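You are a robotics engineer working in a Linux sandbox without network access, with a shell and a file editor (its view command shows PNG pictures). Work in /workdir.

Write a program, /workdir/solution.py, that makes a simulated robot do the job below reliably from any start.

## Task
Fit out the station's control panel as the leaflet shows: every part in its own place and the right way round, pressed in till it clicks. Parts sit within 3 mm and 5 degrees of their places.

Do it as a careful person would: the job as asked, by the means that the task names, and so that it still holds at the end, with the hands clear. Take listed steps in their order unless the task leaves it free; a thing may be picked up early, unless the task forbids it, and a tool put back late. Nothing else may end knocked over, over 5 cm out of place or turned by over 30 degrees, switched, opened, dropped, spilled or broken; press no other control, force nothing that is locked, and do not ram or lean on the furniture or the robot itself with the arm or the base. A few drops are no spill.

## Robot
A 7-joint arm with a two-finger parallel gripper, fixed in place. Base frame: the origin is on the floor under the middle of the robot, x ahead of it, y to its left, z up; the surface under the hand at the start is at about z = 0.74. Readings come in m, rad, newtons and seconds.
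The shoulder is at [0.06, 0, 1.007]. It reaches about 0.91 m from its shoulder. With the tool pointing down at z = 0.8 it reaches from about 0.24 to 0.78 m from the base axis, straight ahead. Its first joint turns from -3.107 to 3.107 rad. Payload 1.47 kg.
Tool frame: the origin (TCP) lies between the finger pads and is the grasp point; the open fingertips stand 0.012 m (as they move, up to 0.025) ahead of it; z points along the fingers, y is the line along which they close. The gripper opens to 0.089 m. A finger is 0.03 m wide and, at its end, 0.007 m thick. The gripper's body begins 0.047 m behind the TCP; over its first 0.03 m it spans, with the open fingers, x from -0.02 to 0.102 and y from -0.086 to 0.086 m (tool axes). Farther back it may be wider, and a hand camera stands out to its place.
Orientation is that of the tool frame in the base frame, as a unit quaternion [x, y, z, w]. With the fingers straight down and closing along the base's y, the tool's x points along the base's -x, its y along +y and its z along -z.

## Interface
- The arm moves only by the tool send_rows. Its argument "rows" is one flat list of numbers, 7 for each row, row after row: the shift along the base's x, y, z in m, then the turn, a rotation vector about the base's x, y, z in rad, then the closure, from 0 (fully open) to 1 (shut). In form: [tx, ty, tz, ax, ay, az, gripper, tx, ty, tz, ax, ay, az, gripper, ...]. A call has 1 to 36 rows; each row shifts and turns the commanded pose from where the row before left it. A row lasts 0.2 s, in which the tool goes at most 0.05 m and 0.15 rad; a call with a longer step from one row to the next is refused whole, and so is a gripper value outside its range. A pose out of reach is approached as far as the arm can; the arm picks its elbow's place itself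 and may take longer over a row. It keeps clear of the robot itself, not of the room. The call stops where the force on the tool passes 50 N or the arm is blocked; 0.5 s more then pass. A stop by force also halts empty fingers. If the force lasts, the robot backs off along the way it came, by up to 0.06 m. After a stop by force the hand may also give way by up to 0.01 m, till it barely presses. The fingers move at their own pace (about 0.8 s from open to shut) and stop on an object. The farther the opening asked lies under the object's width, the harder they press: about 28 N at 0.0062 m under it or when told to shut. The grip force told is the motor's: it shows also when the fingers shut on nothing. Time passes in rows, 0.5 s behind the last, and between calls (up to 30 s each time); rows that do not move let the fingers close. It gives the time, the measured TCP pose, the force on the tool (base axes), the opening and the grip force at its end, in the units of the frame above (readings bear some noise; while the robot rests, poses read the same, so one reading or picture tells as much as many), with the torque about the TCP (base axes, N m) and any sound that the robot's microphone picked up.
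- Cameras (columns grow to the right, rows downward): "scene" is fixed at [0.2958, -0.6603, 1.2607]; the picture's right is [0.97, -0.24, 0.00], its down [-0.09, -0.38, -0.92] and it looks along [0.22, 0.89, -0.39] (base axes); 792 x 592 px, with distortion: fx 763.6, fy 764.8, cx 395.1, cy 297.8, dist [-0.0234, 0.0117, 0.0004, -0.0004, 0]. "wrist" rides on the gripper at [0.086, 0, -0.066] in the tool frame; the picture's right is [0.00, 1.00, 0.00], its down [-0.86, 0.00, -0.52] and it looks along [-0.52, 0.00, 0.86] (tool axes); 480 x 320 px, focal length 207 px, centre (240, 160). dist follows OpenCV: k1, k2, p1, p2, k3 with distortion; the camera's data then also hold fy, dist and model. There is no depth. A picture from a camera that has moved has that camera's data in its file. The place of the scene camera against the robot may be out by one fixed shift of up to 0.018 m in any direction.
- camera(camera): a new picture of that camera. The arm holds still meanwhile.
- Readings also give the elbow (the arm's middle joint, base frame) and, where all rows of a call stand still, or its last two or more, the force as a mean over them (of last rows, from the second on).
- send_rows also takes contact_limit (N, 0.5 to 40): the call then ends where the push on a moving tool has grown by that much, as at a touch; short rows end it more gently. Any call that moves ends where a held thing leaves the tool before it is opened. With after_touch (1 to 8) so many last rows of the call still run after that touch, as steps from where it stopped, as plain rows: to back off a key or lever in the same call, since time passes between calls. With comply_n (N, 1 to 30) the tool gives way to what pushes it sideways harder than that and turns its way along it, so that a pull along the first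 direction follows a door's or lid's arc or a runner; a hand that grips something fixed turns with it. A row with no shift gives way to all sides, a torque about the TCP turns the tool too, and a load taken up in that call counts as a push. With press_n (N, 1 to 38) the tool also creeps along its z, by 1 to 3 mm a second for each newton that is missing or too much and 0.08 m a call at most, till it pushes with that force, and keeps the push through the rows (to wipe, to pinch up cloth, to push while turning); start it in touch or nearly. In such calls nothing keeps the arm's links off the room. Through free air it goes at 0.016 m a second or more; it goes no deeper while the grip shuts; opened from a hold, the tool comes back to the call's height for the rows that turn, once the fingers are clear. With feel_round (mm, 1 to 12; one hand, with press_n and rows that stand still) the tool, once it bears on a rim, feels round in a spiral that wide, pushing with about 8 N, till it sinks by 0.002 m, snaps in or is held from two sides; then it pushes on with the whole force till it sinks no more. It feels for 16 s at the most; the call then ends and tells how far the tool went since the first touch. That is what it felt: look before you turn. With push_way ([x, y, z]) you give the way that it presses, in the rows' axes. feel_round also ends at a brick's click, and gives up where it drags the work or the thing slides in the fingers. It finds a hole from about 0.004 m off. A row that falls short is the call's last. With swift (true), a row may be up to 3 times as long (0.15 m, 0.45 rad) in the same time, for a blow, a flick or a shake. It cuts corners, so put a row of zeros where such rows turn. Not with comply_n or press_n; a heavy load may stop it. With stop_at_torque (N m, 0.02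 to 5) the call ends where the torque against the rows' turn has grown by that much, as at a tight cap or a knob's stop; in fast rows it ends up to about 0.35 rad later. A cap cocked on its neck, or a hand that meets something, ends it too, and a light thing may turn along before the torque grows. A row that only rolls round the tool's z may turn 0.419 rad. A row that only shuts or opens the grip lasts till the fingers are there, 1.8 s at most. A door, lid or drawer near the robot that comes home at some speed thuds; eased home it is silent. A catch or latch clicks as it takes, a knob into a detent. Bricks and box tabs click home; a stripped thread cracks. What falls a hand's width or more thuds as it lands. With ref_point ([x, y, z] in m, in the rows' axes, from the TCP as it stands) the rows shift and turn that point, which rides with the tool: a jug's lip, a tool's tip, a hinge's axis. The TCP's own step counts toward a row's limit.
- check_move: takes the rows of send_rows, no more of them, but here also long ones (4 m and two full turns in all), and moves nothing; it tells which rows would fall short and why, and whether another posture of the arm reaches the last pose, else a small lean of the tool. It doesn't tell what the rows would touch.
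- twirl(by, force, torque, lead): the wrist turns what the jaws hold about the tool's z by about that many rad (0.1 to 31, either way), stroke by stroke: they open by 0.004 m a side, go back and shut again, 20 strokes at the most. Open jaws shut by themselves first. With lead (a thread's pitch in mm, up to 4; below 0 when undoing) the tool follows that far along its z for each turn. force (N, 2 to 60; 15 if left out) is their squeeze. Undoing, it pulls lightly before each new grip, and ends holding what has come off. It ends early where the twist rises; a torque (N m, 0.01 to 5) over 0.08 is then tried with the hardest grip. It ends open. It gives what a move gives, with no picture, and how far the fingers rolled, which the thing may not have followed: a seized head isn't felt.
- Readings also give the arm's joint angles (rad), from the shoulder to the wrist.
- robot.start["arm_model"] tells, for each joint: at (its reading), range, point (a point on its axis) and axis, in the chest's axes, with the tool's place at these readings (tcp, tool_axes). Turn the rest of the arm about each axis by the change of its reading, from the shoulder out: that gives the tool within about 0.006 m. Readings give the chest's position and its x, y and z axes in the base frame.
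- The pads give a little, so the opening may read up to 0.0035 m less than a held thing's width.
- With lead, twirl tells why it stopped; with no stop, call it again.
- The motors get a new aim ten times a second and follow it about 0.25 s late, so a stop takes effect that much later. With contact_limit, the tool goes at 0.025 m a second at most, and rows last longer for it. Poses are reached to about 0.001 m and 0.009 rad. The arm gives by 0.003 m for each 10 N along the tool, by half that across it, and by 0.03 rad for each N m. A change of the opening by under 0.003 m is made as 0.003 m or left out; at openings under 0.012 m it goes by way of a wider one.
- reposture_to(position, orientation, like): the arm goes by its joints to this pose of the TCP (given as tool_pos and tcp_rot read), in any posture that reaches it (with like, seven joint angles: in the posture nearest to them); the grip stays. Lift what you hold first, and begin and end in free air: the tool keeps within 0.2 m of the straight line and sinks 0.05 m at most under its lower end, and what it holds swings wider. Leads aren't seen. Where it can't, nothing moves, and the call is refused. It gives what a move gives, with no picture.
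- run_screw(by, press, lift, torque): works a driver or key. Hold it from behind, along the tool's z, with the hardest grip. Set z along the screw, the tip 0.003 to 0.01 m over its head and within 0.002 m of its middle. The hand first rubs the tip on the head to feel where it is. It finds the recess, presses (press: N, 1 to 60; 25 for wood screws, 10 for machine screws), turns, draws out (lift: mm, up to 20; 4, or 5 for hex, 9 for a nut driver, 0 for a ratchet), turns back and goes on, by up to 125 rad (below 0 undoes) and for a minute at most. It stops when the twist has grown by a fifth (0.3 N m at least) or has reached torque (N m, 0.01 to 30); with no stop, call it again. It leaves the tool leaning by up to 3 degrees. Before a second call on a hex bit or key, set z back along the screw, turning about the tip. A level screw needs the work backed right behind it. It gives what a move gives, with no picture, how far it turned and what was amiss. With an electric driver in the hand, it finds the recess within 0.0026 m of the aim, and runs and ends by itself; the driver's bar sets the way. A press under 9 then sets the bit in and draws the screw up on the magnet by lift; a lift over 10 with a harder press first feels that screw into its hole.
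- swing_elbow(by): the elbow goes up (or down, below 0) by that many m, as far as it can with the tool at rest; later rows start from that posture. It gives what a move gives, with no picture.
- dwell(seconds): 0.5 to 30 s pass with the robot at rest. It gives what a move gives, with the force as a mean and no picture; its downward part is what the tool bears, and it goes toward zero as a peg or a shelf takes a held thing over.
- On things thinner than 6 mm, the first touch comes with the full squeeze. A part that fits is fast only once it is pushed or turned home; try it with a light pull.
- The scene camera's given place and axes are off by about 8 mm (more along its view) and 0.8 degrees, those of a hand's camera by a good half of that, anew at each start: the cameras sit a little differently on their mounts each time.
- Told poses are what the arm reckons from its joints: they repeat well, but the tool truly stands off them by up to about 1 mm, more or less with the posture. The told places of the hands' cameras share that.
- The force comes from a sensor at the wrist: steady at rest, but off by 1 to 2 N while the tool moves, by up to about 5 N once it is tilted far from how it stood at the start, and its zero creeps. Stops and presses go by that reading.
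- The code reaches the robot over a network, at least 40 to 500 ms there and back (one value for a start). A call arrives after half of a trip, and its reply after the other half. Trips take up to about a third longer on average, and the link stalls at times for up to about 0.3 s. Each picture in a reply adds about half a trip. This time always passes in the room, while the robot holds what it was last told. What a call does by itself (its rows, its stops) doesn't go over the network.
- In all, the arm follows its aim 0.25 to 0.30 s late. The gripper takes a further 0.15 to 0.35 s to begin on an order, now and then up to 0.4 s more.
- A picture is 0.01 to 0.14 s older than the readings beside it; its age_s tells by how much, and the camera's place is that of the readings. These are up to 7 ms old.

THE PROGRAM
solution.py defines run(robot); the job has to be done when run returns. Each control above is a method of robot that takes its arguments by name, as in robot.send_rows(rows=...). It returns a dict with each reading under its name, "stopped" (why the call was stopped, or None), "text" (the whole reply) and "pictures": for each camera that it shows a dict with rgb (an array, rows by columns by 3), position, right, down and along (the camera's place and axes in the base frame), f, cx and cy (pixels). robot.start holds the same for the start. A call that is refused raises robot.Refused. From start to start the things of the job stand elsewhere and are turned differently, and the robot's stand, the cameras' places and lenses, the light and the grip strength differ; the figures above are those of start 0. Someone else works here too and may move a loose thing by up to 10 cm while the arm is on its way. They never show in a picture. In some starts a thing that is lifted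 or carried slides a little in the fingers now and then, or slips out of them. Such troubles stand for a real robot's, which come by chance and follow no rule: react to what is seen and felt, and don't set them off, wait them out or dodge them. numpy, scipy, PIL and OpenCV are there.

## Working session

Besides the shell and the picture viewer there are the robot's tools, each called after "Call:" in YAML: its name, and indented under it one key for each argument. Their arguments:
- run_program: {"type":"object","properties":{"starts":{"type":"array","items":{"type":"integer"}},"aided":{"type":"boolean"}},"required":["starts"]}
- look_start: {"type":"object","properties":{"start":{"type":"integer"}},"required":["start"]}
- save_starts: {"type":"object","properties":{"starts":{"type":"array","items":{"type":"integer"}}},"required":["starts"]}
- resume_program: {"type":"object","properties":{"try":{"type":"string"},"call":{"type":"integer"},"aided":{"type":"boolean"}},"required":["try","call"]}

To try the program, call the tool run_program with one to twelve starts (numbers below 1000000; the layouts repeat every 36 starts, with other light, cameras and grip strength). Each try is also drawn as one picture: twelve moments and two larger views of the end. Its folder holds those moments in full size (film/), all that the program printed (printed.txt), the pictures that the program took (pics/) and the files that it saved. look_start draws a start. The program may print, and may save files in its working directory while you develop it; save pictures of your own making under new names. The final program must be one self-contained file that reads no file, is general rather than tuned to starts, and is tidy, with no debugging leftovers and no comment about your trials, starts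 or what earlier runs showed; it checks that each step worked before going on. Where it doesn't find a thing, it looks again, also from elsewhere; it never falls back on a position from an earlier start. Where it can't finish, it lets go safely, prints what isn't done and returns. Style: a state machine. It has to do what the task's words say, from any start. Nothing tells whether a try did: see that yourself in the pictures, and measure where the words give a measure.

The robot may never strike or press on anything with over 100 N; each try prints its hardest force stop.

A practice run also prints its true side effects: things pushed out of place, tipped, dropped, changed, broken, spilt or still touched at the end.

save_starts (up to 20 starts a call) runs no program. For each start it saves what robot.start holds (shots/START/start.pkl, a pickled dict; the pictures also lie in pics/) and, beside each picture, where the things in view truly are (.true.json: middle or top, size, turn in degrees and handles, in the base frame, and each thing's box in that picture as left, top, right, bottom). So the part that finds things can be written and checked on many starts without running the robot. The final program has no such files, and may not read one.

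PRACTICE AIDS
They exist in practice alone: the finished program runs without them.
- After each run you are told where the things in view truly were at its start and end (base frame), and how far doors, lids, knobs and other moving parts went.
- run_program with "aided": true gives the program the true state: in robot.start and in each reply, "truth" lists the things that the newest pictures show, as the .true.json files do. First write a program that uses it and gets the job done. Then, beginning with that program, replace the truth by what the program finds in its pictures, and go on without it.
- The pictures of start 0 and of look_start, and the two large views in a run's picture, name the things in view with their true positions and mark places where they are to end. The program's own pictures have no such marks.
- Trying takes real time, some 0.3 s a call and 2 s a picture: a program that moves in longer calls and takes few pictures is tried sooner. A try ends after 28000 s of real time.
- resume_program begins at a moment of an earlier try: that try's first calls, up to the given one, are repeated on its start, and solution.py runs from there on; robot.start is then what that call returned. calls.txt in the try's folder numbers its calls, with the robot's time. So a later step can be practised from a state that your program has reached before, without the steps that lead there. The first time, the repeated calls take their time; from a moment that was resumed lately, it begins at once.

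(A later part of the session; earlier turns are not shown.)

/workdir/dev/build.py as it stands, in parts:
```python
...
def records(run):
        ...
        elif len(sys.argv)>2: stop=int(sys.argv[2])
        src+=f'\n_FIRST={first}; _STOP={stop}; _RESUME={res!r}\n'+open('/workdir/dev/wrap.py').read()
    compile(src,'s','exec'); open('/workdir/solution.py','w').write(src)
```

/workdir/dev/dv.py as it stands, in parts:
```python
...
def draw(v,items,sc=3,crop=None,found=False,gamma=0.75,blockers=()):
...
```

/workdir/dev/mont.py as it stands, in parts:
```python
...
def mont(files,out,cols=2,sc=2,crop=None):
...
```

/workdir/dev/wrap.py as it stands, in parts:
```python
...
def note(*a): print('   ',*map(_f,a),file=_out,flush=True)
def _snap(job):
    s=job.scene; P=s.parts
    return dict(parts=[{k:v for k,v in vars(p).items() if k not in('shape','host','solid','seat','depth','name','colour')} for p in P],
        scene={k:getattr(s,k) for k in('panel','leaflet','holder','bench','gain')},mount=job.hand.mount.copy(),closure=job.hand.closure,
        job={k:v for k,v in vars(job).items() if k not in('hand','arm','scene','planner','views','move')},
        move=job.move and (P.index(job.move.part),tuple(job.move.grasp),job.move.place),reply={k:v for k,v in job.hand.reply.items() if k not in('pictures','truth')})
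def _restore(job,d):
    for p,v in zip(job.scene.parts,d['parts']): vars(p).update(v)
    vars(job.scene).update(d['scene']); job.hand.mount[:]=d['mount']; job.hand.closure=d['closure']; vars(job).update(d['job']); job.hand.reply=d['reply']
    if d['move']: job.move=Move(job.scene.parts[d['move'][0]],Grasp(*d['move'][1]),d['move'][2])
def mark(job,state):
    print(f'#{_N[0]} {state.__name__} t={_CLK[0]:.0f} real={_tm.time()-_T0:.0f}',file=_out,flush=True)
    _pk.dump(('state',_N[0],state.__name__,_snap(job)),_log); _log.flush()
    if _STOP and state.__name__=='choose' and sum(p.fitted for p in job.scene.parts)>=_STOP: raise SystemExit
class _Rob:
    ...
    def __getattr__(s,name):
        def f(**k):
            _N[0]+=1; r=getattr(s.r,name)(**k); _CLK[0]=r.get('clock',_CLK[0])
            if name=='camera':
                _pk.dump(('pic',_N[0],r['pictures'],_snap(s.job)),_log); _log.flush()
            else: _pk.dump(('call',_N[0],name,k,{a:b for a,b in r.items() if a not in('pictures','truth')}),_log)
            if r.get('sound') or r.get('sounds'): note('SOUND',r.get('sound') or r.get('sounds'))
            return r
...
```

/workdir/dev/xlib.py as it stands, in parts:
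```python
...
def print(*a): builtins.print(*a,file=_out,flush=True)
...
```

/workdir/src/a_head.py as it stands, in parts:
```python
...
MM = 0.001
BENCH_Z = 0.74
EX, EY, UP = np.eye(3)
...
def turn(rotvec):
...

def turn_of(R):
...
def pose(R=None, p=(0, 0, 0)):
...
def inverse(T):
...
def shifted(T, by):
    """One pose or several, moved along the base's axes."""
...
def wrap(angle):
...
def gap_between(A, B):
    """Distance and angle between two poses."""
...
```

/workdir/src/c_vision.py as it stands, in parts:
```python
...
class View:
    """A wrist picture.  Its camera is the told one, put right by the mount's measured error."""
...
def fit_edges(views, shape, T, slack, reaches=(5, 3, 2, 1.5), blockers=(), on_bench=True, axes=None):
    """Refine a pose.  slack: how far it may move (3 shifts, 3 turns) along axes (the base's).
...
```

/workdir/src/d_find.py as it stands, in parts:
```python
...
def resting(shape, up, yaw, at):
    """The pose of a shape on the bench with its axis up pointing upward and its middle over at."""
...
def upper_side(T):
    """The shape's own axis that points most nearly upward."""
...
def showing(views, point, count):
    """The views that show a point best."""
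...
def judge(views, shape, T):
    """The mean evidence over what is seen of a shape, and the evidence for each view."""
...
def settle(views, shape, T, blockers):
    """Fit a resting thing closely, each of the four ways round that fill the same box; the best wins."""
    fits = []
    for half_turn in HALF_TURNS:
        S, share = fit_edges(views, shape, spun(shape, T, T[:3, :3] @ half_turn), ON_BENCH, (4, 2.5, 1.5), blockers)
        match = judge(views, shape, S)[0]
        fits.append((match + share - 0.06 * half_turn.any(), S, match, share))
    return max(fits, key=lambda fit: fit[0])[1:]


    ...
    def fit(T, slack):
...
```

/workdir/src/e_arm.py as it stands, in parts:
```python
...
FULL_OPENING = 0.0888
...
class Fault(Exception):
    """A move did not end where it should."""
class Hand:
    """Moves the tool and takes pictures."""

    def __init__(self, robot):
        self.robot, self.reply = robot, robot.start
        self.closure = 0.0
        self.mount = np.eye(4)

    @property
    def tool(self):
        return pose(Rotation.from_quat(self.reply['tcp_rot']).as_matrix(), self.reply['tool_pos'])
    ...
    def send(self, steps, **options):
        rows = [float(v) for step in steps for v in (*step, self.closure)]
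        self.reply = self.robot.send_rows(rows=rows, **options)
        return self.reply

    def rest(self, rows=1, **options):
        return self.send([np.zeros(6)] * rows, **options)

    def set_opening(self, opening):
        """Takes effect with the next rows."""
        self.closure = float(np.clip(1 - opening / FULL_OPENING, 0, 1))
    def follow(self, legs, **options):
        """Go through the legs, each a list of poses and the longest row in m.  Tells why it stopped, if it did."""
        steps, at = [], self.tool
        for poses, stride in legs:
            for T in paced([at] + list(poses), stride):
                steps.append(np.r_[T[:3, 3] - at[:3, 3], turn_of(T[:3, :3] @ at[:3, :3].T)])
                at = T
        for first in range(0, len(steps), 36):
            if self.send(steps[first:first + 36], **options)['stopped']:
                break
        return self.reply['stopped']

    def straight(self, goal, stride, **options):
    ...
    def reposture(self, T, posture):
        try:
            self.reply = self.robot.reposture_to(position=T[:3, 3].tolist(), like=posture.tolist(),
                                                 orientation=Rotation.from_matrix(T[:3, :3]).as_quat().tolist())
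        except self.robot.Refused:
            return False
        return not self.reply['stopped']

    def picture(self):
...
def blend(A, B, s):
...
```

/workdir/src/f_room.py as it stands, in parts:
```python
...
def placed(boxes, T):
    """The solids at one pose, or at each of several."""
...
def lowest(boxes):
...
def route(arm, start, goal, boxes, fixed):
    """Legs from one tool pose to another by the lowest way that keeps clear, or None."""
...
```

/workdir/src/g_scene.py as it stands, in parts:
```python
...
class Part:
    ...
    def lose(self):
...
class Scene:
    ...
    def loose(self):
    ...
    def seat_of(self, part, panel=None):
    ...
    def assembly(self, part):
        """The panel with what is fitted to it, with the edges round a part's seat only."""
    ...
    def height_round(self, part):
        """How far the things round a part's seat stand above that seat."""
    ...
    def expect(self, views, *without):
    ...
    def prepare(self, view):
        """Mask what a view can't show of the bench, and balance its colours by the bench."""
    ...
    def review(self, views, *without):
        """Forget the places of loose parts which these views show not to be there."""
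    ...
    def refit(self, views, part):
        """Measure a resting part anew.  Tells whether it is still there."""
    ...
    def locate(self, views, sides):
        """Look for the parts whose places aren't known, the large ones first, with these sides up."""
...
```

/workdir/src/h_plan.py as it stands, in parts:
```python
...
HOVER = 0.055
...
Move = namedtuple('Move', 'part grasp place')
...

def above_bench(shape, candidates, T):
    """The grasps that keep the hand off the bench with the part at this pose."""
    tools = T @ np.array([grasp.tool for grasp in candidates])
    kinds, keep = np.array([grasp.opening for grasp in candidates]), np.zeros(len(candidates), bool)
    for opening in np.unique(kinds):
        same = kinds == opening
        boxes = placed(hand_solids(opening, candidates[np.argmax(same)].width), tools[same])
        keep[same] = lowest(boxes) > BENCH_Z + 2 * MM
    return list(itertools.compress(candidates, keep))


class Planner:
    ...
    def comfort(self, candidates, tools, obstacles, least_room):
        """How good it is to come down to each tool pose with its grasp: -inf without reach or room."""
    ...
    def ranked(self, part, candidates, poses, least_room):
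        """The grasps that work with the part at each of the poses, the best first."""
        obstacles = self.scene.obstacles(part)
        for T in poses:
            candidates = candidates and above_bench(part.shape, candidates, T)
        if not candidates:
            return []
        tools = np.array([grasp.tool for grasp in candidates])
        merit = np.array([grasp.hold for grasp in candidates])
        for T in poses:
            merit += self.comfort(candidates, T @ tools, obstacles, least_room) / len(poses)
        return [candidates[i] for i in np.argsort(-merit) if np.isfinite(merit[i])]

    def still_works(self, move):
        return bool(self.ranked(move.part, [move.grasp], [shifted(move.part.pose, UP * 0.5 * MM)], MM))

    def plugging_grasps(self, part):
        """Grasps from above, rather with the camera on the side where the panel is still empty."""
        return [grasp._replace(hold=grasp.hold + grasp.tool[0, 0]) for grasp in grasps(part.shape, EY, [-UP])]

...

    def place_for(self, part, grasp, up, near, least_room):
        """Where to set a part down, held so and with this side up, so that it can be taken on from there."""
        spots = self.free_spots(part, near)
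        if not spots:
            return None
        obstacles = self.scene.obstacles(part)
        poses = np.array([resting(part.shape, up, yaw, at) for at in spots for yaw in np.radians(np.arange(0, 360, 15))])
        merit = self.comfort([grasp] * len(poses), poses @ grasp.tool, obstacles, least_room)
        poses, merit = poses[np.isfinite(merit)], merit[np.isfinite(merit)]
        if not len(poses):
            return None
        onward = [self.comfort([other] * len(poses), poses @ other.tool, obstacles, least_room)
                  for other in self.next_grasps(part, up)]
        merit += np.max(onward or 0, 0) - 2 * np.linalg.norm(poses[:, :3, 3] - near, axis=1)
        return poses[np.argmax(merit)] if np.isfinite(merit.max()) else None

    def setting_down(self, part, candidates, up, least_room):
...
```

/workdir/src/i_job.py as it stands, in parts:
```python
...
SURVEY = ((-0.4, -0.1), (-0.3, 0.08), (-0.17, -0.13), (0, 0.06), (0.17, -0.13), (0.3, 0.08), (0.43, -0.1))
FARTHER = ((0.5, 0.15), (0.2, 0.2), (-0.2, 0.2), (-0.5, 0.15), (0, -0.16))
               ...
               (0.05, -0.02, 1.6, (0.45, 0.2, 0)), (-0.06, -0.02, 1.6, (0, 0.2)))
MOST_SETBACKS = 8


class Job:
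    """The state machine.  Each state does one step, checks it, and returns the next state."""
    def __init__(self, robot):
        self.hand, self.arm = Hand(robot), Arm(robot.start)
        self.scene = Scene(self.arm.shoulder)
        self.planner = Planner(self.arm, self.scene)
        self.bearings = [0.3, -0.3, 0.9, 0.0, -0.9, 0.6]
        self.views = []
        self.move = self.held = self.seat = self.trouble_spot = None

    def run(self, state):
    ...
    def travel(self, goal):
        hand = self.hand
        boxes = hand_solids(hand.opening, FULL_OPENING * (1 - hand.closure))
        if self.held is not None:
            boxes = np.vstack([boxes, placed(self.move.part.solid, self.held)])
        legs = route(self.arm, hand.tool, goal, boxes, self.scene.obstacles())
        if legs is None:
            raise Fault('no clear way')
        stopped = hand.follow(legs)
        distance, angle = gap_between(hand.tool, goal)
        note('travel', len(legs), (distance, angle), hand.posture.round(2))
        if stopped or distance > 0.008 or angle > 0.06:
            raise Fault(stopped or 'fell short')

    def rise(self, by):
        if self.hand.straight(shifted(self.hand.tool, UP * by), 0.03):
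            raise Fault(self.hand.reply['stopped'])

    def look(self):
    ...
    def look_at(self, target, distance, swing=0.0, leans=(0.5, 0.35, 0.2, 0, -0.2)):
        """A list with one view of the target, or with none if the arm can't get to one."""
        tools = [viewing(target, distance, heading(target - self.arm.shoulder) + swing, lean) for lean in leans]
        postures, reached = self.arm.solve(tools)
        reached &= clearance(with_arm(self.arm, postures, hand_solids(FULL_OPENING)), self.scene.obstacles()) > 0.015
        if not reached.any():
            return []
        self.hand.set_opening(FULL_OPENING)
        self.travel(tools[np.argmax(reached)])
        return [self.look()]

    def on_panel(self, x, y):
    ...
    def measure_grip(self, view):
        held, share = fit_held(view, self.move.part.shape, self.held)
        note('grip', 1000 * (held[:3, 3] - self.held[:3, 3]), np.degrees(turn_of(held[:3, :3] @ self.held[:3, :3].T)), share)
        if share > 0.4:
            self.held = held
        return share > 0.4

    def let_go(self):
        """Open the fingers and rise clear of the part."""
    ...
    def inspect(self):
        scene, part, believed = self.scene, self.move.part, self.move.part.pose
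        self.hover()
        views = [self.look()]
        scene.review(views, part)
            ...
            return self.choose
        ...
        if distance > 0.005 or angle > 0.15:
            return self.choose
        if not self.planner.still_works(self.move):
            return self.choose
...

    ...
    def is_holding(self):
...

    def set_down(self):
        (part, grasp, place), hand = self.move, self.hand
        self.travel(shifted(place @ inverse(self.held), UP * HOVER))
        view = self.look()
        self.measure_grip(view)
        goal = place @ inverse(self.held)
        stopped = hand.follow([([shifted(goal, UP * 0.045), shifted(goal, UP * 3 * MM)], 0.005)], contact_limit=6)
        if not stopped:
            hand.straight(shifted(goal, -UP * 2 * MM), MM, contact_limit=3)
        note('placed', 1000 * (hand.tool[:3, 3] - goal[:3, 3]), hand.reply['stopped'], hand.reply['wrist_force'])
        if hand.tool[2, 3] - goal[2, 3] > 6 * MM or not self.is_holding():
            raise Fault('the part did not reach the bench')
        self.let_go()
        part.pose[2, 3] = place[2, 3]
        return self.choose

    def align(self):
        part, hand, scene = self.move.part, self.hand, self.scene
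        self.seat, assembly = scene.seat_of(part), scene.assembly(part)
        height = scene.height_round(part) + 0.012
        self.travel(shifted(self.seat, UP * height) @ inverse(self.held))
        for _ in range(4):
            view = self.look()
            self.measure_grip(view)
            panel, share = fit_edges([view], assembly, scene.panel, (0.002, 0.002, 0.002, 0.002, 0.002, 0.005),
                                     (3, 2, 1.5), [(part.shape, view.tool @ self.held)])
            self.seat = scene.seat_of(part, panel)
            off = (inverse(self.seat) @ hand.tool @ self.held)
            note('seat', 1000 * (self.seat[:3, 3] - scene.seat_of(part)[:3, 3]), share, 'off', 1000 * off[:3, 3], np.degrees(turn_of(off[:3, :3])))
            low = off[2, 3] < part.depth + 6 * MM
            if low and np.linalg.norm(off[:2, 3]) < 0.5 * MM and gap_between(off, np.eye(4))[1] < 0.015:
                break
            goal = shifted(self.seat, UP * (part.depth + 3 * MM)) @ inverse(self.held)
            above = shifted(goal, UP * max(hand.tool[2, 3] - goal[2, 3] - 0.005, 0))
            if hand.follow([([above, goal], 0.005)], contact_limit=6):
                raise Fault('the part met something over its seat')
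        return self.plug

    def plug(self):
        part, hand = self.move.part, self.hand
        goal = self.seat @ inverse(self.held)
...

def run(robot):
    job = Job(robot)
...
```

```bash
cd /workdir && python - <<'E'
s=open('src/e_arm.py').read()
s=s.replace('''    """Moves the tool and takes pictures."""
''','''    """Moves the tool and takes pictures.  aim is the commanded pose, which the tool follows only roughly."""
''')
s=s.replace('''        self.mount = np.eye(4)
''','''        self.mount = np.eye(4)
        self.aim, self.clicked = self.tool, False
''')
s=s.replace('''        self.reply = self.robot.send_rows(rows=rows, **options)
        return self.reply
''','''        self.reply = self.robot.send_rows(rows=rows, **options)
        self.clicked |= any(word in str(self.reply.get('heard')) for word in ('snap', 'click'))
        for step in steps:
            self.aim = pose(turn(step[3:]) @ self.aim[:3, :3], self.aim[:3, 3] + step[:3])
        followed = not self.reply['stopped'] and gap_between(self.aim, self.tool)[0] < 3 * MM
        self.aim = blend(self.aim, self.tool, 0.25 if followed else 1)
        return self.reply
''')
s=s.replace("steps, at = [], self.tool","steps, at = [], self.aim")
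s=s.replace('''            return False
        return not''','''            return False
        self.aim = self.tool
        return not''')
open('src/e_arm.py','w').write(s)

s=open('src/h_plan.py').read()
s=s.replace("def above_bench(shape, candidates, T):","def above_bench(candidates, T):").replace("above_bench(part.shape, ","above_bench(")
old=s[s.index("    def still_works("):s.index("    def plugging_grasps(")]
s=s.replace(old,'''    def works(self, part, grasp, T):
        """Whether there is reach and room for a grasp with the part at this pose."""
        return bool(self.ranked(part, [grasp], [shifted(T, UP * MM)], 0.5 * MM))

''')
s=s.replace('''    def place_for(self, part, grasp, up, near, least_room):''','''    def place_for(self, part, grasp, up, near, least_room, drop=0.0):''')
s=s.replace('''        merit = self.comfort([grasp] * len(poses), poses @ grasp.tool, obstacles, least_room)
''','''        merit = self.comfort([grasp] * len(poses), shifted(poses, UP * drop) @ grasp.tool, obstacles, least_room)
''')
s=s.replace('''        return poses[np.argmax(merit)] if np.isfinite(merit.max()) else None
''','''        return shifted(poses[np.argmax(merit)], UP * drop) if np.isfinite(merit.max()) else None

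    def any_place(self, part, grasp, near):
        """Where to set a part down however it is held: upright if possible, and from as low as possible."""
        for drop in 0, 0.002, 0.005, 0.01, 0.02:
            for up in UP, EX, -EX, EY, -EY, -UP:
                if above_bench([grasp], shifted(resting(part.shape, up, 0, (0, 0)), UP * drop)):
                    place = self.place_for(part, grasp, up, near, 2 * MM, drop)
                    if place is not None:
                        return place
        return None
''')
open('src/h_plan.py','w').write(s)

s=open('src/i_job.py').read()
s=s.replace("legs = route(self.arm, hand.tool,","legs = route(self.arm, hand.aim,").replace("self.hand.straight(shifted(self.hand.tool, UP * by), 0.03)","self.hand.straight(shifted(self.hand.aim, UP * by), 0.03)")
s=s.replace("self.planner.still_works(self.move)","self.planner.works(part, self.move.grasp, part.pose)")
s=s.replace("        self.views = []\n        self.move =","        self.views, self.troubles = [], 0\n        self.move =")
s=s.replace('''        if share > 0.4:
            self.held = held
        return share > 0.4
''','''        if share > 0.4:
            self.held = held
            self.move = self.move._replace(grasp=self.move.grasp._replace(tool=inverse(held)))
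''')
i=s.index("    def set_down(self):"); j=s.index("def run(robot):")
s=s[:i]+'''    def set_down(self):
        (part, _, place), hand = self.move, self.hand
        self.travel(shifted(place @ inverse(self.held), UP * HOVER))
        view = self.look()
        self.measure_grip(view)
        if not self.planner.works(part, self.move.grasp, place):
            return self.put_away
        goal = place @ inverse(self.held)
        if not hand.follow([([shifted(goal, UP * 0.045), shifted(goal, UP * 3 * MM)], 0.005)], contact_limit=6):
            hand.straight(shifted(goal, -UP * 2 * MM), MM, contact_limit=3)
        note('placed', 1000 * (hand.tool[:3, 3] - goal[:3, 3]), bool(hand.reply['stopped']), hand.reply['wrist_force'])
        if hand.tool[2, 3] - goal[2, 3] > 6 * MM or not self.is_holding():
            raise Fault('the part did not reach the bench')
        self.let_go()
        part.pose = resting(part.shape, upper_side(place), 0, part.middle)
        part.pose = pose(place[:3, :3], part.middle - place[:3, :3] @ part.shape.middle)
        return self.choose

    def put_away(self):
        """Find a new place on the bench for the held part, to take it afresh from there."""
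        part, grasp, _ = self.move
        part.setbacks += 0.5
        place = self.planner.any_place(part, grasp, self.hand.tool[:3, 3])
        if place is None or part.setbacks > 2 * MOST_SETBACKS:
            return self.finish
        self.move = Move(part, grasp, place)
        return self.set_down

    def align(self):
        """Bring the held part just over its seat, measuring both in the same picture."""
        part, hand, scene = self.move.part, self.hand, self.scene
        self.seat, assembly = scene.seat_of(part), scene.assembly(part)
        self.travel(shifted(self.seat, UP * (scene.height_round(part) + 0.012)) @ inverse(self.held))
        for _ in range(4):
            view = self.look()
            self.measure_grip(view)
            if abs(self.held[2, 2]) < np.cos(0.1) or not self.planner.works(part, self.move.grasp, scene.seat_of(part)):
                self.rise(0.02)
                return self.put_away
            panel, share = fit_edges([view], assembly, scene.panel, ON_PANEL, (3, 2, 1.5),
                                     [(part.shape, view.tool @ self.held)])
            if share > 0.4:
                self.seat = scene.seat_of(part, panel)
            off = inverse(self.seat) @ hand.tool @ self.held
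            note('seat', 1000 * (self.seat[:3, 3] - scene.seat_of(part)[:3, 3]), share, 'off', 1000 * off[:3, 3], np.degrees(turn_of(off[:3, :3])))
            if off[2, 3] < part.depth + 6 * MM and np.linalg.norm(off[:2, 3]) < MM and gap_between(off, np.eye(4))[1] < 0.02:
                break
            goal = shifted(self.seat, UP * (part.depth + 3.5 * MM)) @ inverse(self.held)
            above = shifted(goal, UP * max(hand.aim[2, 3] - goal[2, 3] - 0.005, 0))
            if hand.follow([([above, goal], 0.005)], contact_limit=6):
                raise Fault('the part met something over its seat')
        return self.plug

    def plug(self):
        """Lower the part into its socket and press ever harder till it clicks."""
        part, hand = self.move.part, self.hand
        goal = self.seat @ inverse(self.held)
        hand.clicked = False
        hand.follow([([shifted(goal, UP * (part.depth + 1.5 * MM)), shifted(goal, -UP * MM)], 0.002)], contact_limit=4)
        note('touch', 1000 * (inverse(self.seat) @ hand.tool @ self.held)[:3, 3], hand.clicked)
        for force in 10, 18, 27, 36:
            if not hand.clicked and self.is_holding():
                hand.rest(5, press_n=force, comply_n=4)
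                note('press', force, 1000 * (inverse(self.seat) @ hand.tool @ self.held)[:3, 3], np.degrees(turn_of((inverse(self.seat) @ hand.tool @ self.held)[:3, :3])), hand.reply['wrist_force'], hand.clicked)
            if force == 10 and not hand.clicked and hand.tool[2, 3] - goal[2, 3] > part.depth - 2 * MM:
                hand.rest(5, press_n=force, feel_round=3)
                note('feel', 1000 * (inverse(self.seat) @ hand.tool @ self.held)[:3, 3], hand.reply['wrist_force'], hand.clicked)
                if not hand.clicked and hand.tool[2, 3] - goal[2, 3] > part.depth - 1.5 * MM:
                    break
        if not self.is_holding():
            raise Fault('the part has left the fingers')
        hand.rest(4, press_n=1.5, comply_n=2)
        note('eased', 1000 * (inverse(self.seat) @ hand.tool @ self.held)[:3, 3], np.degrees(turn_of((inverse(self.seat) @ hand.tool @ self.held)[:3, :3])), hand.reply['wrist_force'])
        return self.release if hand.clicked else self.try_pull

    def try_pull(self):
        """No click was heard: a part that resists a light pull at its full depth is fast all the same."""
        part, hand = self.move.part, self.hand
        deep = (hand.tool @ self.held)[2, 3] - self.seat[2, 3] < 1.5 * MM
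        resists = hand.straight(shifted(hand.aim, UP * (part.depth + 0.006)), 0.002, contact_limit=9)
        note('pull', deep, resists)
        if resists and deep and self.is_holding():
            return self.release
        part.setbacks += 1
        self.rise(self.scene.height_round(part))
        return self.align if part.setbacks < MOST_SETBACKS and int(part.setbacks) % 2 else self.put_away

    def release(self):
        part, scene = self.move.part, self.scene
        self.let_go()
        view = self.look()
        scene.expect([view], part)
        match = judge([view], part.shape, self.seat)[0]
        note('verify', match)
        if match < 0:
            part.lose()
        else:
            part.pose, part.fitted = scene.seat_of(part), True
        return self.choose

    def search(self):
        """Look round where something went wrong, then over the whole bench while parts are missing."""
        scene = self.scene
        wanted = [part for part in scene.lost if part.last_seen is not None or part is scene.loose[0]]
        spots = [part.last_seen for part in wanted if part.last_seen is not None] + [self.trouble_spot]
        spot = next((spot for spot in spots if spot is not None), scene.panel[:3, 3]) * (1, 1, 0) + UP * BENCH_Z
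        views = [view for swing in (0, 0.9, -0.9) for view in self.look_at(spot, 0.29, swing)]
        scene.review(views)
        for part in scene.loose:
            if part.pose is not None and np.linalg.norm(part.middle - spot) < 0.12 and showing(views, part.middle, 3):
                scene.refit(showing(views, part.middle, 3), part)
        scene.locate(views, ALL_SIDES)
        for target in sorted((self.on_panel(x, y) for x, y in SURVEY + FARTHER), key=lambda p: np.linalg.norm(p - spot)):
            if not any(part.last_seen is not None or part in wanted for part in scene.lost):
                break
            new = self.look_at(target, 0.28)
            scene.review(new)
            views += new
            scene.locate(views, ALL_SIDES)
        for part in scene.lost:
            part.last_seen, part.setbacks = None, part.setbacks + 3
        self.trouble_spot = None
        return self.choose

    def recover(self):
        """After a fault: see whether the part is still held, and back off upward."""
        hand = self.hand
        self.troubles += 1
        if self.troubles > MOST_TROUBLES:
            return self.finish
        hand.rest(2)
        self.trouble_spot = hand.tool[:3, 3]
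        if self.move:
            self.move.part.setbacks += 0.7
        if self.held is not None and not self.is_holding():
            self.move.part.last_seen, self.held = self.trouble_spot, None
        hand.straight(shifted(hand.aim, UP * np.clip(BENCH_Z + 0.2 - hand.aim[2, 3], MM, 0.08)), 0.02)
        if self.held is not None:
            return self.align if self.move.place is None and self.move.part.setbacks < 3 else self.put_away
        return self.find_panel if self.scene.bench is None else self.search

    def finish(self):
        hand = self.hand
        undone = [part.name for part in self.scene.parts if not part.fitted]
        print('Not fitted: ' + ', '.join(undone) if undone else 'The panel is fitted out.')
        hand.straight(shifted(hand.aim, UP * np.clip(BENCH_Z + 0.25 - hand.aim[2, 3], MM, 0.1)), 0.03)
        return None


'''+s[j:]
s=s.replace('''        part.pose = resting(part.shape, upper_side(place), 0, part.middle)
        part.pose = pose(place[:3, :3], part.middle - place[:3, :3] @ part.shape.middle)
''','''        part.pose = shifted(place, -UP * (lowest(placed(part.solid, place)) - BENCH_Z))
''')
s=s.replace("MOST_SETBACKS = 8\n","MOST_SETBACKS, MOST_TROUBLES = 9, 60\nALL_SIDES = (EX, EY, UP, -UP)\nON_PANEL = (0.002, 0.002, 0.002, 0.002, 0.002, 0.005)\n")
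s=s.replace("        self.hand.set_opening(FULL_OPENING)\n        self.travel(tools","        self.hand.set_opening(FULL_OPENING)\n        self.travel(tools")
open('src/i_job.py','w').write(s)
s=open('src/d_find.py').read()
s=s.replace("    return max(fits, key=lambda fit: fit[0])[1:]","    note('   ways', [round(f[0], 2) for f in fits]) if len(views) == 1 else None\n    return max(fits, key=lambda fit: fit[0])[1:]")
open('src/d_find.py','w').write(s)
s=open('dev/wrap.py').read()
s=s.replace("if r.get('sound') or r.get('sounds'): note('SOUND',r.get('sound') or r.get('sounds'))","if r.get('heard') and r['heard']!='snap': note('SOUND',r['heard'])")
s=s.replace("job.hand.reply=d['reply']","job.hand.reply=d['reply']; job.hand.aim=d['aim']").replace("closure=job.hand.closure,","closure=job.hand.closure,aim=job.hand.aim,")
open('dev/wrap.py','w').write(s)
E
python dev/build.py dev
```

```text
(no output)
```

Call:
run_program:
  starts: [0,1,2,3]

```text
start 0: the program ran to its end; ended at 1807 s after 776 calls; force stops 0; side effects: none; picture: runs/011_start0/film.png
truly, at the start (base frame, m): power module middle [0.377, 0.52, 0.761], turned 92.0 degrees; processor module middle [0.146, 0.579, 0.761], turned 25.0 degrees; input module middle [0.307, 0.68, 0.754], turned 144.0 degrees; output module middle [0.195, 0.381, 0.754], turned -105.0 degrees; analogue module middle [0.297, 0.26, 0.754], turned -47.0 degrees; end module middle [0.259, 0.487, 0.752], turned 105.0 degrees; orange terminal block middle [0.507, 0.122, 0.748], turned -124.0 degrees; green terminal block middle [0.711, -0.037, 0.748], turned 98.0 degrees; red terminal block middle [0.673, 0.151, 0.748], turned -92.0 degrees; blue terminal block middle [0.468, 0.084, 0.748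], turned 8.0 degrees; memory card middle [0.421, 0.138, 0.76], turned -45.0 degrees; plug-in relay middle [0.374, 0.199, 0.751], turned 166.0 degrees; plug-in relay middle [0.488, -0.004, 0.751], turned -73.0 degrees; plug-in relay middle [0.648, 0.004, 0.751], turned -76.0 degrees; plug-in relay middle [0.443, 0.17, 0.751], turned 128.0 degrees; purple fuse carrier middle [0.563, 0.166, 0.747], turned -177.0 degrees
truly, at the end (base frame, m): power module middle [0.434, 0.41, 0.797], turned -45.0 degrees; processor module middle [0.465, 0.379, 0.799], turned -45.0 degrees; input module middle [0.492, 0.352, 0.797], turned -45.0 degrees; output module middle [0.512, 0.331, 0.797], turned -45.0 degrees; analogue module middle [0.534, 0.31, 0.797], turned -45.0 degrees; end module middle [0.554, 0.29, 0.784], turned -45.0 degrees; orange terminal block middle [0.437, 0.413, 0.834], turned -46.0 degrees; green terminal block middle [0.744, -0.064, 0.748], turned 78.0 degrees; red terminal block middle [0.515, 0.335, 0.834], turned -45.0 degrees; blue terminal block middle [0.537, 0.313, 0.834], turned -45.0 degrees; memory card middle [0.469, 0.383, 0.837], turned 134.0 degrees; plug-in relay middle [0.337, 0.368, 0.793], turned -45.0 degrees; plug-in relay middle [0.396, 0.309, 0.793], turned -45.0 degrees; plug-in relay middle [0.366, 0.338, 0.793], turned -45.0 degrees; plug-in relay middle [0.425, 0.278, 0.794], turned -45.0 degrees; purple fuse carrier middle [0.463, 0.242, 0.781], turned -45.0 degrees
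Not fitted: terminal block of the input module

start 1: the program ran to its end; ended at 1636 s after 772 calls; force stops 0; side effects: none; picture: runs/011_start1/film.png
truly, at the start (base frame, m): power module middle [0.195, 0.407, 0.761], turned 118.0 degrees; processor module middle [0.264, 0.6, 0.761], turned 152.0 degrees; input module middle [0.189, 0.547, 0.754], turned 31.0 degrees; output module middle [0.228, 0.79, 0.754], turned 86.0 degrees; analogue module middle [0.116, 0.472, 0.754], turned 52.0 degrees; end module middle [0.15, 0.672, 0.752], turned -23.0 degrees; orange terminal block middle [0.282, 0.3, 0.748], turned 156.0 degrees; green terminal block middle [0.804, 0.274, 0.748], turned -164.0 degrees; red terminal block middle [0.631, 0.29, 0.748], turned -156.0 degrees; blue terminal block middle [0.601, 0.2, 0.748], turned -151.0 degrees; memory card middle [0.385, 0.244, 0.76], turned -45.0 degrees; plug-in relay middle [0.579, 0.129, 0.751], turned -89.0 degrees; plug-in relay middle [0.533, 0.175, 0.751], turned 150.0 degrees; plug-in relay middle [0.559, 0.245, 0.751], turned -50.0 degrees; plug-in relay middle [0.694, 0.11, 0.751], turned -131.0 degrees; purple fuse carrier middle [0.79, 0.354, 0.747], turned 123.0 degrees
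truly, at the end (base frame, m): power module middle [0.399, 0.516, 0.797], turned -44.0 degrees; processor module middle [0.43, 0.485, 0.799], turned -45.0 degrees; input module middle [0.456, 0.459, 0.797], turned -45.0 degrees; output module middle [0.477, 0.437, 0.797], turned -45.0 degrees; analogue module middle [0.499, 0.416, 0.797], turned -45.0 degrees; end module middle [0.518, 0.396, 0.784], turned -45.0 degrees; orange terminal block middle [0.402, 0.52, 0.834], turned -45.0 degrees; green terminal block middle [0.459, 0.462, 0.834], turned -45.0 degrees; red terminal block middle [0.481, 0.441, 0.834], turned -45.0 degrees; blue terminal block middle [0.502, 0.42, 0.834], turned -45.0 degrees; memory card middle [0.433, 0.489, 0.838], turned 135.0 degrees; plug-in relay middle [0.39, 0.385, 0.793], turned -45.0 degrees; plug-in relay middle [0.301, 0.473, 0.793], turned -45.0 degrees; plug-in relay middle [0.361, 0.415, 0.792], turned -45.0 degrees; plug-in relay middle [0.331, 0.444, 0.793], turned -45.0 degrees; purple fuse carrier middle [0.428, 0.348, 0.781], turned -45.0 degrees
The panel is fitted out.

start 2: the program ran to its end; ended at 1896 s after 845 calls; force stops 0; side effects: none; picture: runs/011_start2/film.png
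truly, at the start (base frame, m): power module middle [0.267, 0.765, 0.761], turned -31.0 degrees; processor module middle [0.171, 0.706, 0.761], turned -29.0 degrees; input module middle [0.123, 0.469, 0.754], turned -126.0 degrees; output module middle [0.225, 0.526, 0.754], turned -5.0 degrees; analogue module middle [0.302, 0.626, 0.754], turned 159.0 degrees; end module middle [0.253, 0.341, 0.752], turned -7.0 degrees; orange terminal block middle [0.632, 0.281, 0.748], turned 9.0 degrees; green terminal block middle [0.692, 0.368, 0.748], turned 47.0 degrees; red terminal block middle [0.562, 0.154, 0.748], turned 122.0 degrees; blue terminal block middle [0.495, 0.164, 0.748], turned -20.0 degrees; memory card middle [0.385, 0.244, 0.76], turned -45.0 degrees; plug-in relay middle [0.596, 0.348, 0.751], turned -147.0 degrees; plug-in relay middle [0.524, 0.247, 0.751], turned -54.0 degrees; plug-in relay middle [0.735, 0.13, 0.751], turned -151.0 degrees; plug-in relay middle [0.648, 0.163, 0.751], turned 103.0 degrees; purple fuse carrier middle [0.798, 0.376, 0.747], turned 176.0 degrees
truly, at the end (base frame, m): power module middle [0.047, 0.564, 0.761], turned -177.0 degrees; processor module middle [0.43, 0.485, 0.799], turned -45.0 degrees; input module middle [0.456, 0.458, 0.797], turned -45.0 degrees; output module middle [0.477, 0.438, 0.797], turned -45.0 degrees; analogue module middle [0.499, 0.416, 0.797], turned -45.0 degrees; end module middle [0.518, 0.396, 0.784], turned -45.0 degrees; orange terminal block middle [0.632, 0.281, 0.748], turned 9.0 degrees; green terminal block middle [0.284, 0.635, 0.752], turned 179.0 degrees; red terminal block middle [0.481, 0.441, 0.834], turned -45.0 degrees; blue terminal block middle [0.502, 0.42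, 0.834], turned -45.0 degrees; memory card middle [0.434, 0.488, 0.837], turned 136.0 degrees; plug-in relay middle [0.39, 0.385, 0.793], turned -45.0 degrees; plug-in relay middle [0.332, 0.445, 0.792], turned -45.0 degrees; plug-in relay middle [0.301, 0.474, 0.793], turned -45.0 degrees; plug-in relay middle [0.361, 0.415, 0.792], turned -45.0 degrees; purple fuse carrier middle [0.428, 0.348, 0.781], turned -45.0 degrees
Not fitted: power module, terminal block of the power module, terminal block of the input module

start 3: the program ran to its end; ended at 841 s after 387 calls; force stops 0; side effects: plc input is still touched; picture: runs/011_start3/film.png
truly, at the start (base frame, m): power module middle [0.346, 0.278, 0.761], turned 179.0 degrees; processor module middle [0.342, 0.02, 0.761], turned -77.0 degrees; input module middle [0.533, 0.263, 0.754], turned -19.0 degrees; output module middle [0.318, -0.116, 0.754], turned 100.0 degrees; analogue module middle [0.348, 0.156, 0.754], turned 9.0 degrees; end module middle [0.576, 0.158, 0.752], turned -170.0 degrees; orange terminal block middle [0.366, -0.513, 0.748], turned 71.0 degrees; green terminal block middle [0.45, -0.283, 0.748], turned -135.0 degrees; red terminal block middle [0.331, -0.407, 0.748], turned -146.0 degrees; blue terminal block middle [0.624, -0.317, 0.748], turned -45.0 degrees; memory card middle [0.345, -0.2, 0.76], turned -90.0 degrees; plug-in relay middle [0.612, -0.483, 0.751], turned 121.0 degrees; plug-in relay middle [0.396, -0.371, 0.751], turned 176.0 degrees; plug-in relay middle [0.304, -0.219, 0.751], turned 173.0 degrees; plug-in relay middle [0.668, -0.252, 0.751], turned -178.0 degrees; purple fuse carrier middle [0.348, -0.297, 0.747], turned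 -12.0 degrees
truly, at the end (base frame, m): power module middle [0.346, 0.278, 0.761], turned 179.0 degrees; processor module middle [0.695, 0.303, 0.773], turned 119.0 degrees; input module middle [0.667, 0.299, 0.981], turned 120.0 degrees; output module middle [0.318, -0.116, 0.754], turned 100.0 degrees; analogue module middle [0.348, 0.156, 0.754], turned 9.0 degrees; end module middle [0.576, 0.158, 0.752], turned -170.0 degrees; orange terminal block middle [0.366, -0.513, 0.748], turned 71.0 degrees; green terminal block middle [0.45, -0.283, 0.748], turned -135.0 degrees; red terminal block middle [0.331, -0.407, 0.748], turned -146.0 degrees; blue terminal block middle [0.624, -0.317, 0.748], turned -45.0 degrees; memory card middle [0.345, -0.2, 0.76], turned -90.0 degrees; plug-in relay middle [0.612, -0.483, 0.751], turned 121.0 degrees; plug-in relay middle [0.396, -0.371, 0.751], turned 176.0 degrees; plug-in relay middle [0.304, -0.219, 0.751], turned 173.0 degrees; plug-in relay middle [0.668, -0.252, 0.751], turned -178.0 degrees; purple fuse carrier middle [0.348, -0.297, 0.747], turned -12.0 degrees
Not fitted: power module, processor module, input module, output module, analogue module, end module, terminal block of the power module, terminal block of the input module, terminal block of the output module, terminal block of the analogue module, memory card, relay 1, relay 2, relay 3, relay 4, purple fuse carrier, yellow fuse carrier, white fuse carrier
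```

```bash
cd /workdir && cat > dev/sum.py <<'E'
"""one token per state, with faults spelled out"""
import sys,glob,re
for run in sys.argv[1:]:
  for f in sorted(glob.glob(f'/workdir/runs/{run}*/out.txt')):
    L=open(f).read().split('\n'); out=[]; cur=None
    for l in L:
        m=re.match(r'#(\d+) (\w+)',l)
        if m:
            n,s=m.groups(); call=n
            t={'choose':'','inspect':'i','take':'t','set_down':'s','align':'a','plug':'p','release':'R'}.get(s,f' <{s}{n}>'); out.append(t)
        elif l.startswith('    move '):
            nm=l[9:].split(' [')[0].replace('terminal block of the ','t.').replace(' module','').replace(' fuse carrier','').replace(' ','')[:7]
            if nm!=cur: out.insert(len(out)-1,f' |{nm}#{call}:'); cur=nm
        elif 'FAULT' in l: out.append('!'+l.split('(',1)[1][1:34]+'!')
        elif l.startswith('    feel'): out.append('f')
        elif l.startswith('    missing'): out.append('{miss '+l[12:][-22:]+'}')
        elif 'SOUND' in l: out.append('{'+l[10:]+'}')
        elif 'Traceback' in l or 'Error' in l: out.append(l)
    print(f.split('/')[-2],''.join(out),[l for l in L if l.startswith('#')][-1],'\n')
E
python dev/sum.py 011
```

```text
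011_start0  <find_panel0> <survey3> <calibrate17> |power#27:itsitapR |process#54:itsitapR |input#81:iitsiitsitapR |output#125:itsitapR |analogu#154:itsitapR |end#183:itsitsitapR |t.power#222:itsitsitapR |t.input#260:iiitsiiiiiiiiiiiiitsiiiiiiiiiitsiiiii |t.outpu#349:itsitsitapR |t.analo#389:itsitsitapR |memoryc#427:itapfR |relay1#443:itsitapfR |relay2#472:itsitapf <try_pull496>apf <try_pull506> <put_away508>sitapf <try_pull527> <put_away529>sitapfR |relay3#557:itsitapfR |relay4#586:itsitsitapf <try_pull621>apf <try_pull633> <put_away635>sitapf <try_pull657>R |purple#661:itsitapR |yellow#690:its <put_away697>sitsitapR |white#732:itsita <put_away751>sitapfR <finish775> #775 finish t=1805 real=1079 

011_start1  <find_panel0> <survey3> <calibrate17> |power#27:its!stopped in row 23: the held thing! <recover33> <search35>itapR |process#57:itsitsit!stopped in row 4: the held thing ! <recover84> <search86>its!the part did not reach the bench'! <recover100> <put_away102>sitapR |input#124:itsitapR |output#151:it!a finger met something')! <recover154> <search156>itsitsitapR |analogu#200:itsitapR |end#228:itsitsitapR |t.power#266:itsitapR |t.input#293:itsitsitapR |t.outpu#331:itsitsitapfR |t.analo#369:itsitsitapfR |memoryc#407:itapR |relay1#422:itsitapf <try_pull446>apf <try_pull456> <put_away458>sitapfR |relay2#483:itsitapfR |relay3#513:itsitapf <try_pull537>apfR |relay4#552:itsitapfR |purple#582:itsitsitap <try_pull621>a <put_away626>sitap <try_pull647>a <put_away652>sitapR |yellow#674:itsita{thud}!stopped in row 6: the held thing ! <recover691> <search693>itsitapR |white#731:itsitsitapR <finish771> #771 finish t=1634 real=1012 

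011_start2  <find_panel0> <survey3> <calibrate17> |power#27:itsiiiiiiiiiiiiiitsiiiiiiiiiiiiiiii |process#107:itsitsitapR |input#145:itsitapR |output#172:its <put_away179>sitapR |analogu#201:itsitapR |end#228:its!stopped in row 18: the held thing! <recover234> <search236>itsitsitapR |t.input#282:itsitsita <put_away314>siitsiitsitsits <put_away364>siits <put_away379>siitsitsitsitsitsitsitsitsitsitsitsitsitsits |t.outpu#541:itsitapR |t.analo#568:itsitapR |memoryc#595:itapR |relay1#610:itsitsitapfR |relay2#650:itsitapR |relay3#678:itsitapR |relay4#706:itsitsitapfR |purple#748:itsitsitapR |yellow#790:itsitapR |white#817:itsitapR <finish844> #844 finish t=1894 real=1146 

011_start3  <find_panel0> <survey3> <calibrate17> |power#27:iiiiiiiiiiiiiiiiiiiiiiiiiiiiiii |process#89:i <search91>i <search99>i <search107>i <search115>i <search123>i <search131>itsi <search150>i <search158>i <search166>i <search174>i <search182>i <search190>i <search198>i <search206>i <search214>i <search222>i <search230>i <search238>i <search246>i <search254>i <search262>i <search270>i <search278>i <search286>i <search294>i <search302>i <search310>i <search318>i <search326>i |input#334:its!the part did not reach the bench'! <recover342> <put_away344>s!fell short')! <recover345> <put_away347>s!fell short')! <recover348> <put_away350>s!fell short')! <recover351> <put_away353>s!fell short')! <recover354> <put_away356>s!fell short')! <recover357> <put_away359>s!fell short')! <recover360> <put_away362>s!fell short')! <recover363> <put_away365>s!fell short')! <recover366> <put_away368>s!fell short')! <recover369> <put_away371>s!fell short')! <recover372> <put_away374>s!fell short')! <recover375> <put_away377>s!fell short')! <recover378> <put_away380>s!fell short')! <recover381> <put_away383>s!fell short')! <recover384>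 <put_away386> <finish386> #386 finish t=839 real=579 
```

```bash
cd /workdir && cat > dev/seg.sh <<'E'
#!/bin/bash
# seg.sh RUN FROM TO
awk -v a=$2 -v b=$3 '/^#/{n=substr($1,2)+0} n>=a&&n<b' /workdir/runs/$1/out.txt | grep -v ' choose t=' | sed -E 's/ real=[0-9]+//; s/^ +/ /; s/([0-9]\.[0-9][0-9])[0-9]/\1/g' | cut -c1-220
E
chmod +x dev/seg.sh; dev/seg.sh 011_start3 27 33; echo; dev/seg.sh 011_start3 89 100; echo;  dev/seg.sh 011_start3 334 348; echo; dev/seg.sh 011_start2 36 44;echo; dev/seg.sh 011_start0 260 281
```

```text
#27 inspect t=34
 move power module [1 0 0] [0 0 1] 2.60
 travel 1 [0.00 0.00] [0.55 0.3 0.05 2.06 0.3 1.23 0.46]
 ways [2.13 2.63 2.61 1.61]
 ways [2.7 2.07 1.65 2.61]
 ways [1.17 0.85 0.93 1.15]
 ways [0.91 0.95 1.01 0.87]
 refit power module [0.05 3.13] [1 0 0] 2.08 0.62
#29 inspect t=52
 move power module [1 0 0] [0 0 1] 2.60
 travel 3 [0 0.00] [0.68 -0.14 0.27 2.7 -1.17 0.51 -1.12]
 ways [1.28 2.59 2.6 1.17]
 ways [3.6 1.22 1.24 3.53]
 refit power module [0.05 3.13] [1 0 0] 2.71 0.89
#31 inspect t=60
 move power module [1 0 0] [0 0 1] 2.60
 travel 1 [0.00 0.00] [0.51 0.3 0.08 2.05 0.29 1.24 0.48]
 ways [2.3 2.57 2.62 1.72]
 refit power module [0.06 3.14] [-1 -0 -0] 1.95 0.73

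#89 inspect t=251
 move processor module [-1 -0 -0] [0 0 1] 2.60
 travel 1 [0 0.00] [0.26 -0.31 0.18 2.8 -0.6 0.88 -0.88]
 ways [0.84 1.68 1.33 1.12]
 ways [1.58 0.53 1.05 1.51]
 ways [0.84 0.28 0.38 0.71]
 ways [0.85 0.48 0.55 0.85]
 refit processor module [0.06 3.09] [-1 -0 -0] 1.20 0.54
#91 search t=256
 travel 1 [0.00 0.00] [0.05 -0.93 0.02 2.88 0.02 0.99 -0.01]
 travel 1 [0 0.00] [0.22 -1.01 -0.52 2.88 -0.15 1.05 -1.02]
 travel 1 [0.00 0.00] [-0.09 -1.02 0.54 2.88 0.16 1.04 1.02]
 locate processor module [0.34 -0.01 0.76] [1 0 0] 2.47 0.75
#97 inspect t=266
 move processor module [1 0 0] [0 0 1] 2.60
 travel 1 [0.00 0.00] [0.16 -0.32 0.28 2.81 -0.56 0.86 -0.92]
 ways [1.86 1.64 1.65 0.9]
 refit processor module [0.00 0.01] [1 0 0] 0.99 0.87
#99 search t=272
 travel 1 [0.00 0.00] [-0.01 -0.92 0.08 2.88 0.08 0.99 -0.07]
 travel 1 [0.00 0.00] [0.14 -0.98 -0.45 2.88 -0.06 1.03 -1.1]
 travel 1 [0 0.00] [-0.12 -1.04 0.56 2.88 0.2 1.05 0.99]
 locate processor module [0.34 -0.01 0.76] [1 0 0] 2.47 0.74

#334 inspect t=756
 move input module [1 0 0] [0 0 1] 2.60
 travel 1 [0 0.00] [-0.24 0.5 0.96 2.13 -1.3 0.87 -1.18]
 ways [3.61 2.53 2.49 2.78]
 refit input module [0.00 0.00] [1 0 0] 2.77 0.85
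#336 take t=760
 down [0.43 -0.46 -0.49] 0.00403
 width 0.049 0.0506 27.50
#339 set_down t=766
 travel 3 [0.00 0.00] [0.71 1.25 0.26 0.7 -1.1 1.88 2.22]
 grip [0.73 0.26 0.84] [-0.37 0.86 -0.50] 0.84
 placed [0.44 0.56 38.71] True [-0.9 0.3 -0.7]
 FAULT Fault('the part did not reach the bench')
#342 recover t=776
#344 put_away t=780
#344 set_down t=780
 travel 1 [0.01 0.01] [0.66 1.17 0.3 0.85 -1.24 1.66 2.14]
 FAULT Fault('fell short')
#345 recover t=781
#347 put_away t=784
#347 set_down t=784
 travel 1 [0.01 0.01] [0.66 1.18 0.32 0.84 -1.26 1.67 2.13]
 FAULT Fault('fell short')

#38 inspect t=83
 move power module [1 0 0] [0 0 1] 2.60
 travel 1 [0.00 0.00] [1.41 1.1 0.39 0.75 -0.3 1.86 0.11]
 ways [2.02 2.27 2.27 1.55]
 ways [2.67 1.92 1.52 2.62]
 ways [1.06 0.83 0.98 1]
 ways [0.88 0.98 0.99 0.91]
 refit power module [0.05 3.12] [1 0 0] 2.16 0.52
#40 inspect t=88
 move power module [1 0 0] [1 0 0] 2.60
 travel 1 [0 0.00] [1.38 0.63 0.52 1.7 -0.93 1.28 -0.82]
 ways [1.91 2.5 2.11 1.91]
 refit power module [0.05 3.13] [1 0 0] 1.82 0.75
#42 inspect t=94
 move power module [1 0 0] [0 0 1] 2.60
 travel 1 [0 0.00] [1.41 1.1 0.37 0.74 -0.28 1.87 0.1]
 ways [1.92 2.13 2.12 1.48]
 ways [2.61 1.82 1.54 2.56]
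 ways [1.01 0.74 0.85 0.78]
 ways [0.78 0.77 0.97 0.77]
 refit power module [0.06 3.02] [1 0 0] 2.02 0.59

#260 inspect t=582
 move terminal block of the input module [1 0 0] [0 0 1] 1.37
 travel 1 [0.00 0.00] [-0.24 1 -0.03 0.97 0.52 1.41 1.03]
 ways [3.34 3.42 3.43 3.02]
 refit terminal block of the input module [0.02 3.14] [-1 -0 -0] 2.76 0.73
#262 inspect t=586
 move terminal block of the input module [-1 -0 -0] [0 0 1] 1.37
 travel 3 [0.00 0.00] [0.06 0.78 0.08 1.39 -0.67 1.09 -1.23]
 ways [2.99 3.73 3.71 2.84]
 refit terminal block of the input module [0.02 3.13] [-1 -0 -0] 2.91 0.88
#264 inspect t=593
 move terminal block of the input module [-1 -0 -0] [-1 -0 -0] 2.11
 travel 3 [0.00 0.00] [-0.09 0.78 0.04 1.32 -0.02 1.03 -0.19]
 ways [3.76 3.36 3.36 3.69]
 refit terminal block of the input module [0.00 0.02] [-1 -0 -0] 2.87 0.89
#266 take t=598
 down [-0.17 -0.65 -0.52] 0.00786
 width 0.02 0.023 27.40
#269 set_down t=605
 travel 3 [0.00 0.00] [-0.09 0.91 0 1.1 -0 1.13 -0.09]
 grip [-0.22 -0.24 0.85] [0.02 5.91 -1.13] 0.76
 placed [0.35 0.57 -0.04] True [-0.7 -0.1 0.5]
#275 inspect t=615
 move terminal block of the input module [-1 -0 -0] [0 0 1] 1.37
 travel 3 [0.00 0.00] [-0.28 1.1 0.01 0.79 0.5 1.42 1.17]
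 ways [3.06 3.35 3.33 3.2]
 ways [3.42 2.94 3.2 3.33]
 refit terminal block of the input module [0.02 3.13] [-1 -0 -0] 2.69 0.71
#277 inspect t=620
 move terminal block of the input module [-1 -0 -0] [0 0 1] 1.37
 travel 3 [0.00 0.00] [0.07 0.95 0.04 1.08 -0.59 1.24 -1.24]
 ways [2.99 3.74 3.73 2.83]
 refit terminal block of the input module [0.02 3.13] [-1 -0 -0] 2.92 0.88
#279 inspect t=628
 move terminal block of the input module [-1 -0 -0] [0 0 1] 1.37
 travel 3 [0.00 0.00] [-0.28 1.1 -0 0.8 0.51 1.42 1.17]
 ways [3.12 3.34 3.36 3.24]
 ways [3.42 2.97 3.23 3.36]
 ways [2.41 2.06 2.08 2.33]
 ways [2.43 2 2.05 2.35]
 refit terminal block of the input module [0.02 3.14] [1 0 0] 2.75 0.67
```

```bash
cd /workdir && cat >> dev/dv.py <<'E'
from build import records
_W=open('/workdir/dev/wrap.py').read(); exec(_W[_W.index('def _restore'):_W.index('def mark')])
def mark(*a): pass
_RC={}
def recs(run):
    if run not in _RC: _RC[run]=list(records(run))
    return _RC[run]
class FakeRobot:
    class Refused(Exception): pass
    def __init__(s,st): s.start=st
def at(run,n,kind='pic'):
    """job and view at picture n (or job at state n)"""
    R=recs(run); job=Job(FakeRobot(R[0][2])); r=[r for r in R if r[0]==kind and r[1]==n][-1]; _restore(job,r[3])
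    if kind!='pic': return job
    v=View(r[2]['wrist'],job.hand.tool,job.hand.opening,job.hand.mount); job.scene.prepare(v); return job,v
E
cat > dev/pic.py <<'E'
from dv import *
ims=[]
for a in sys.argv[1:]:
    run,n=a.split(':'); job,v=at(run,int(n)); p=job.move.part
    T=v.tool@job.held if job.held is not None else p.pose
    im=draw(v,[] if T is None else [(p.shape,T)],2); cv2.putText(im,a,(4,16),0,0.6,(0,255,255),1); ims.append(im)
mont(ims,'v/a.png',2,1)
E
rm -f v/a.png; python dev/pic.py 011_start3:29 011_start3:99 011_start2:40 011_start0:262
```

```text
(no output)
```

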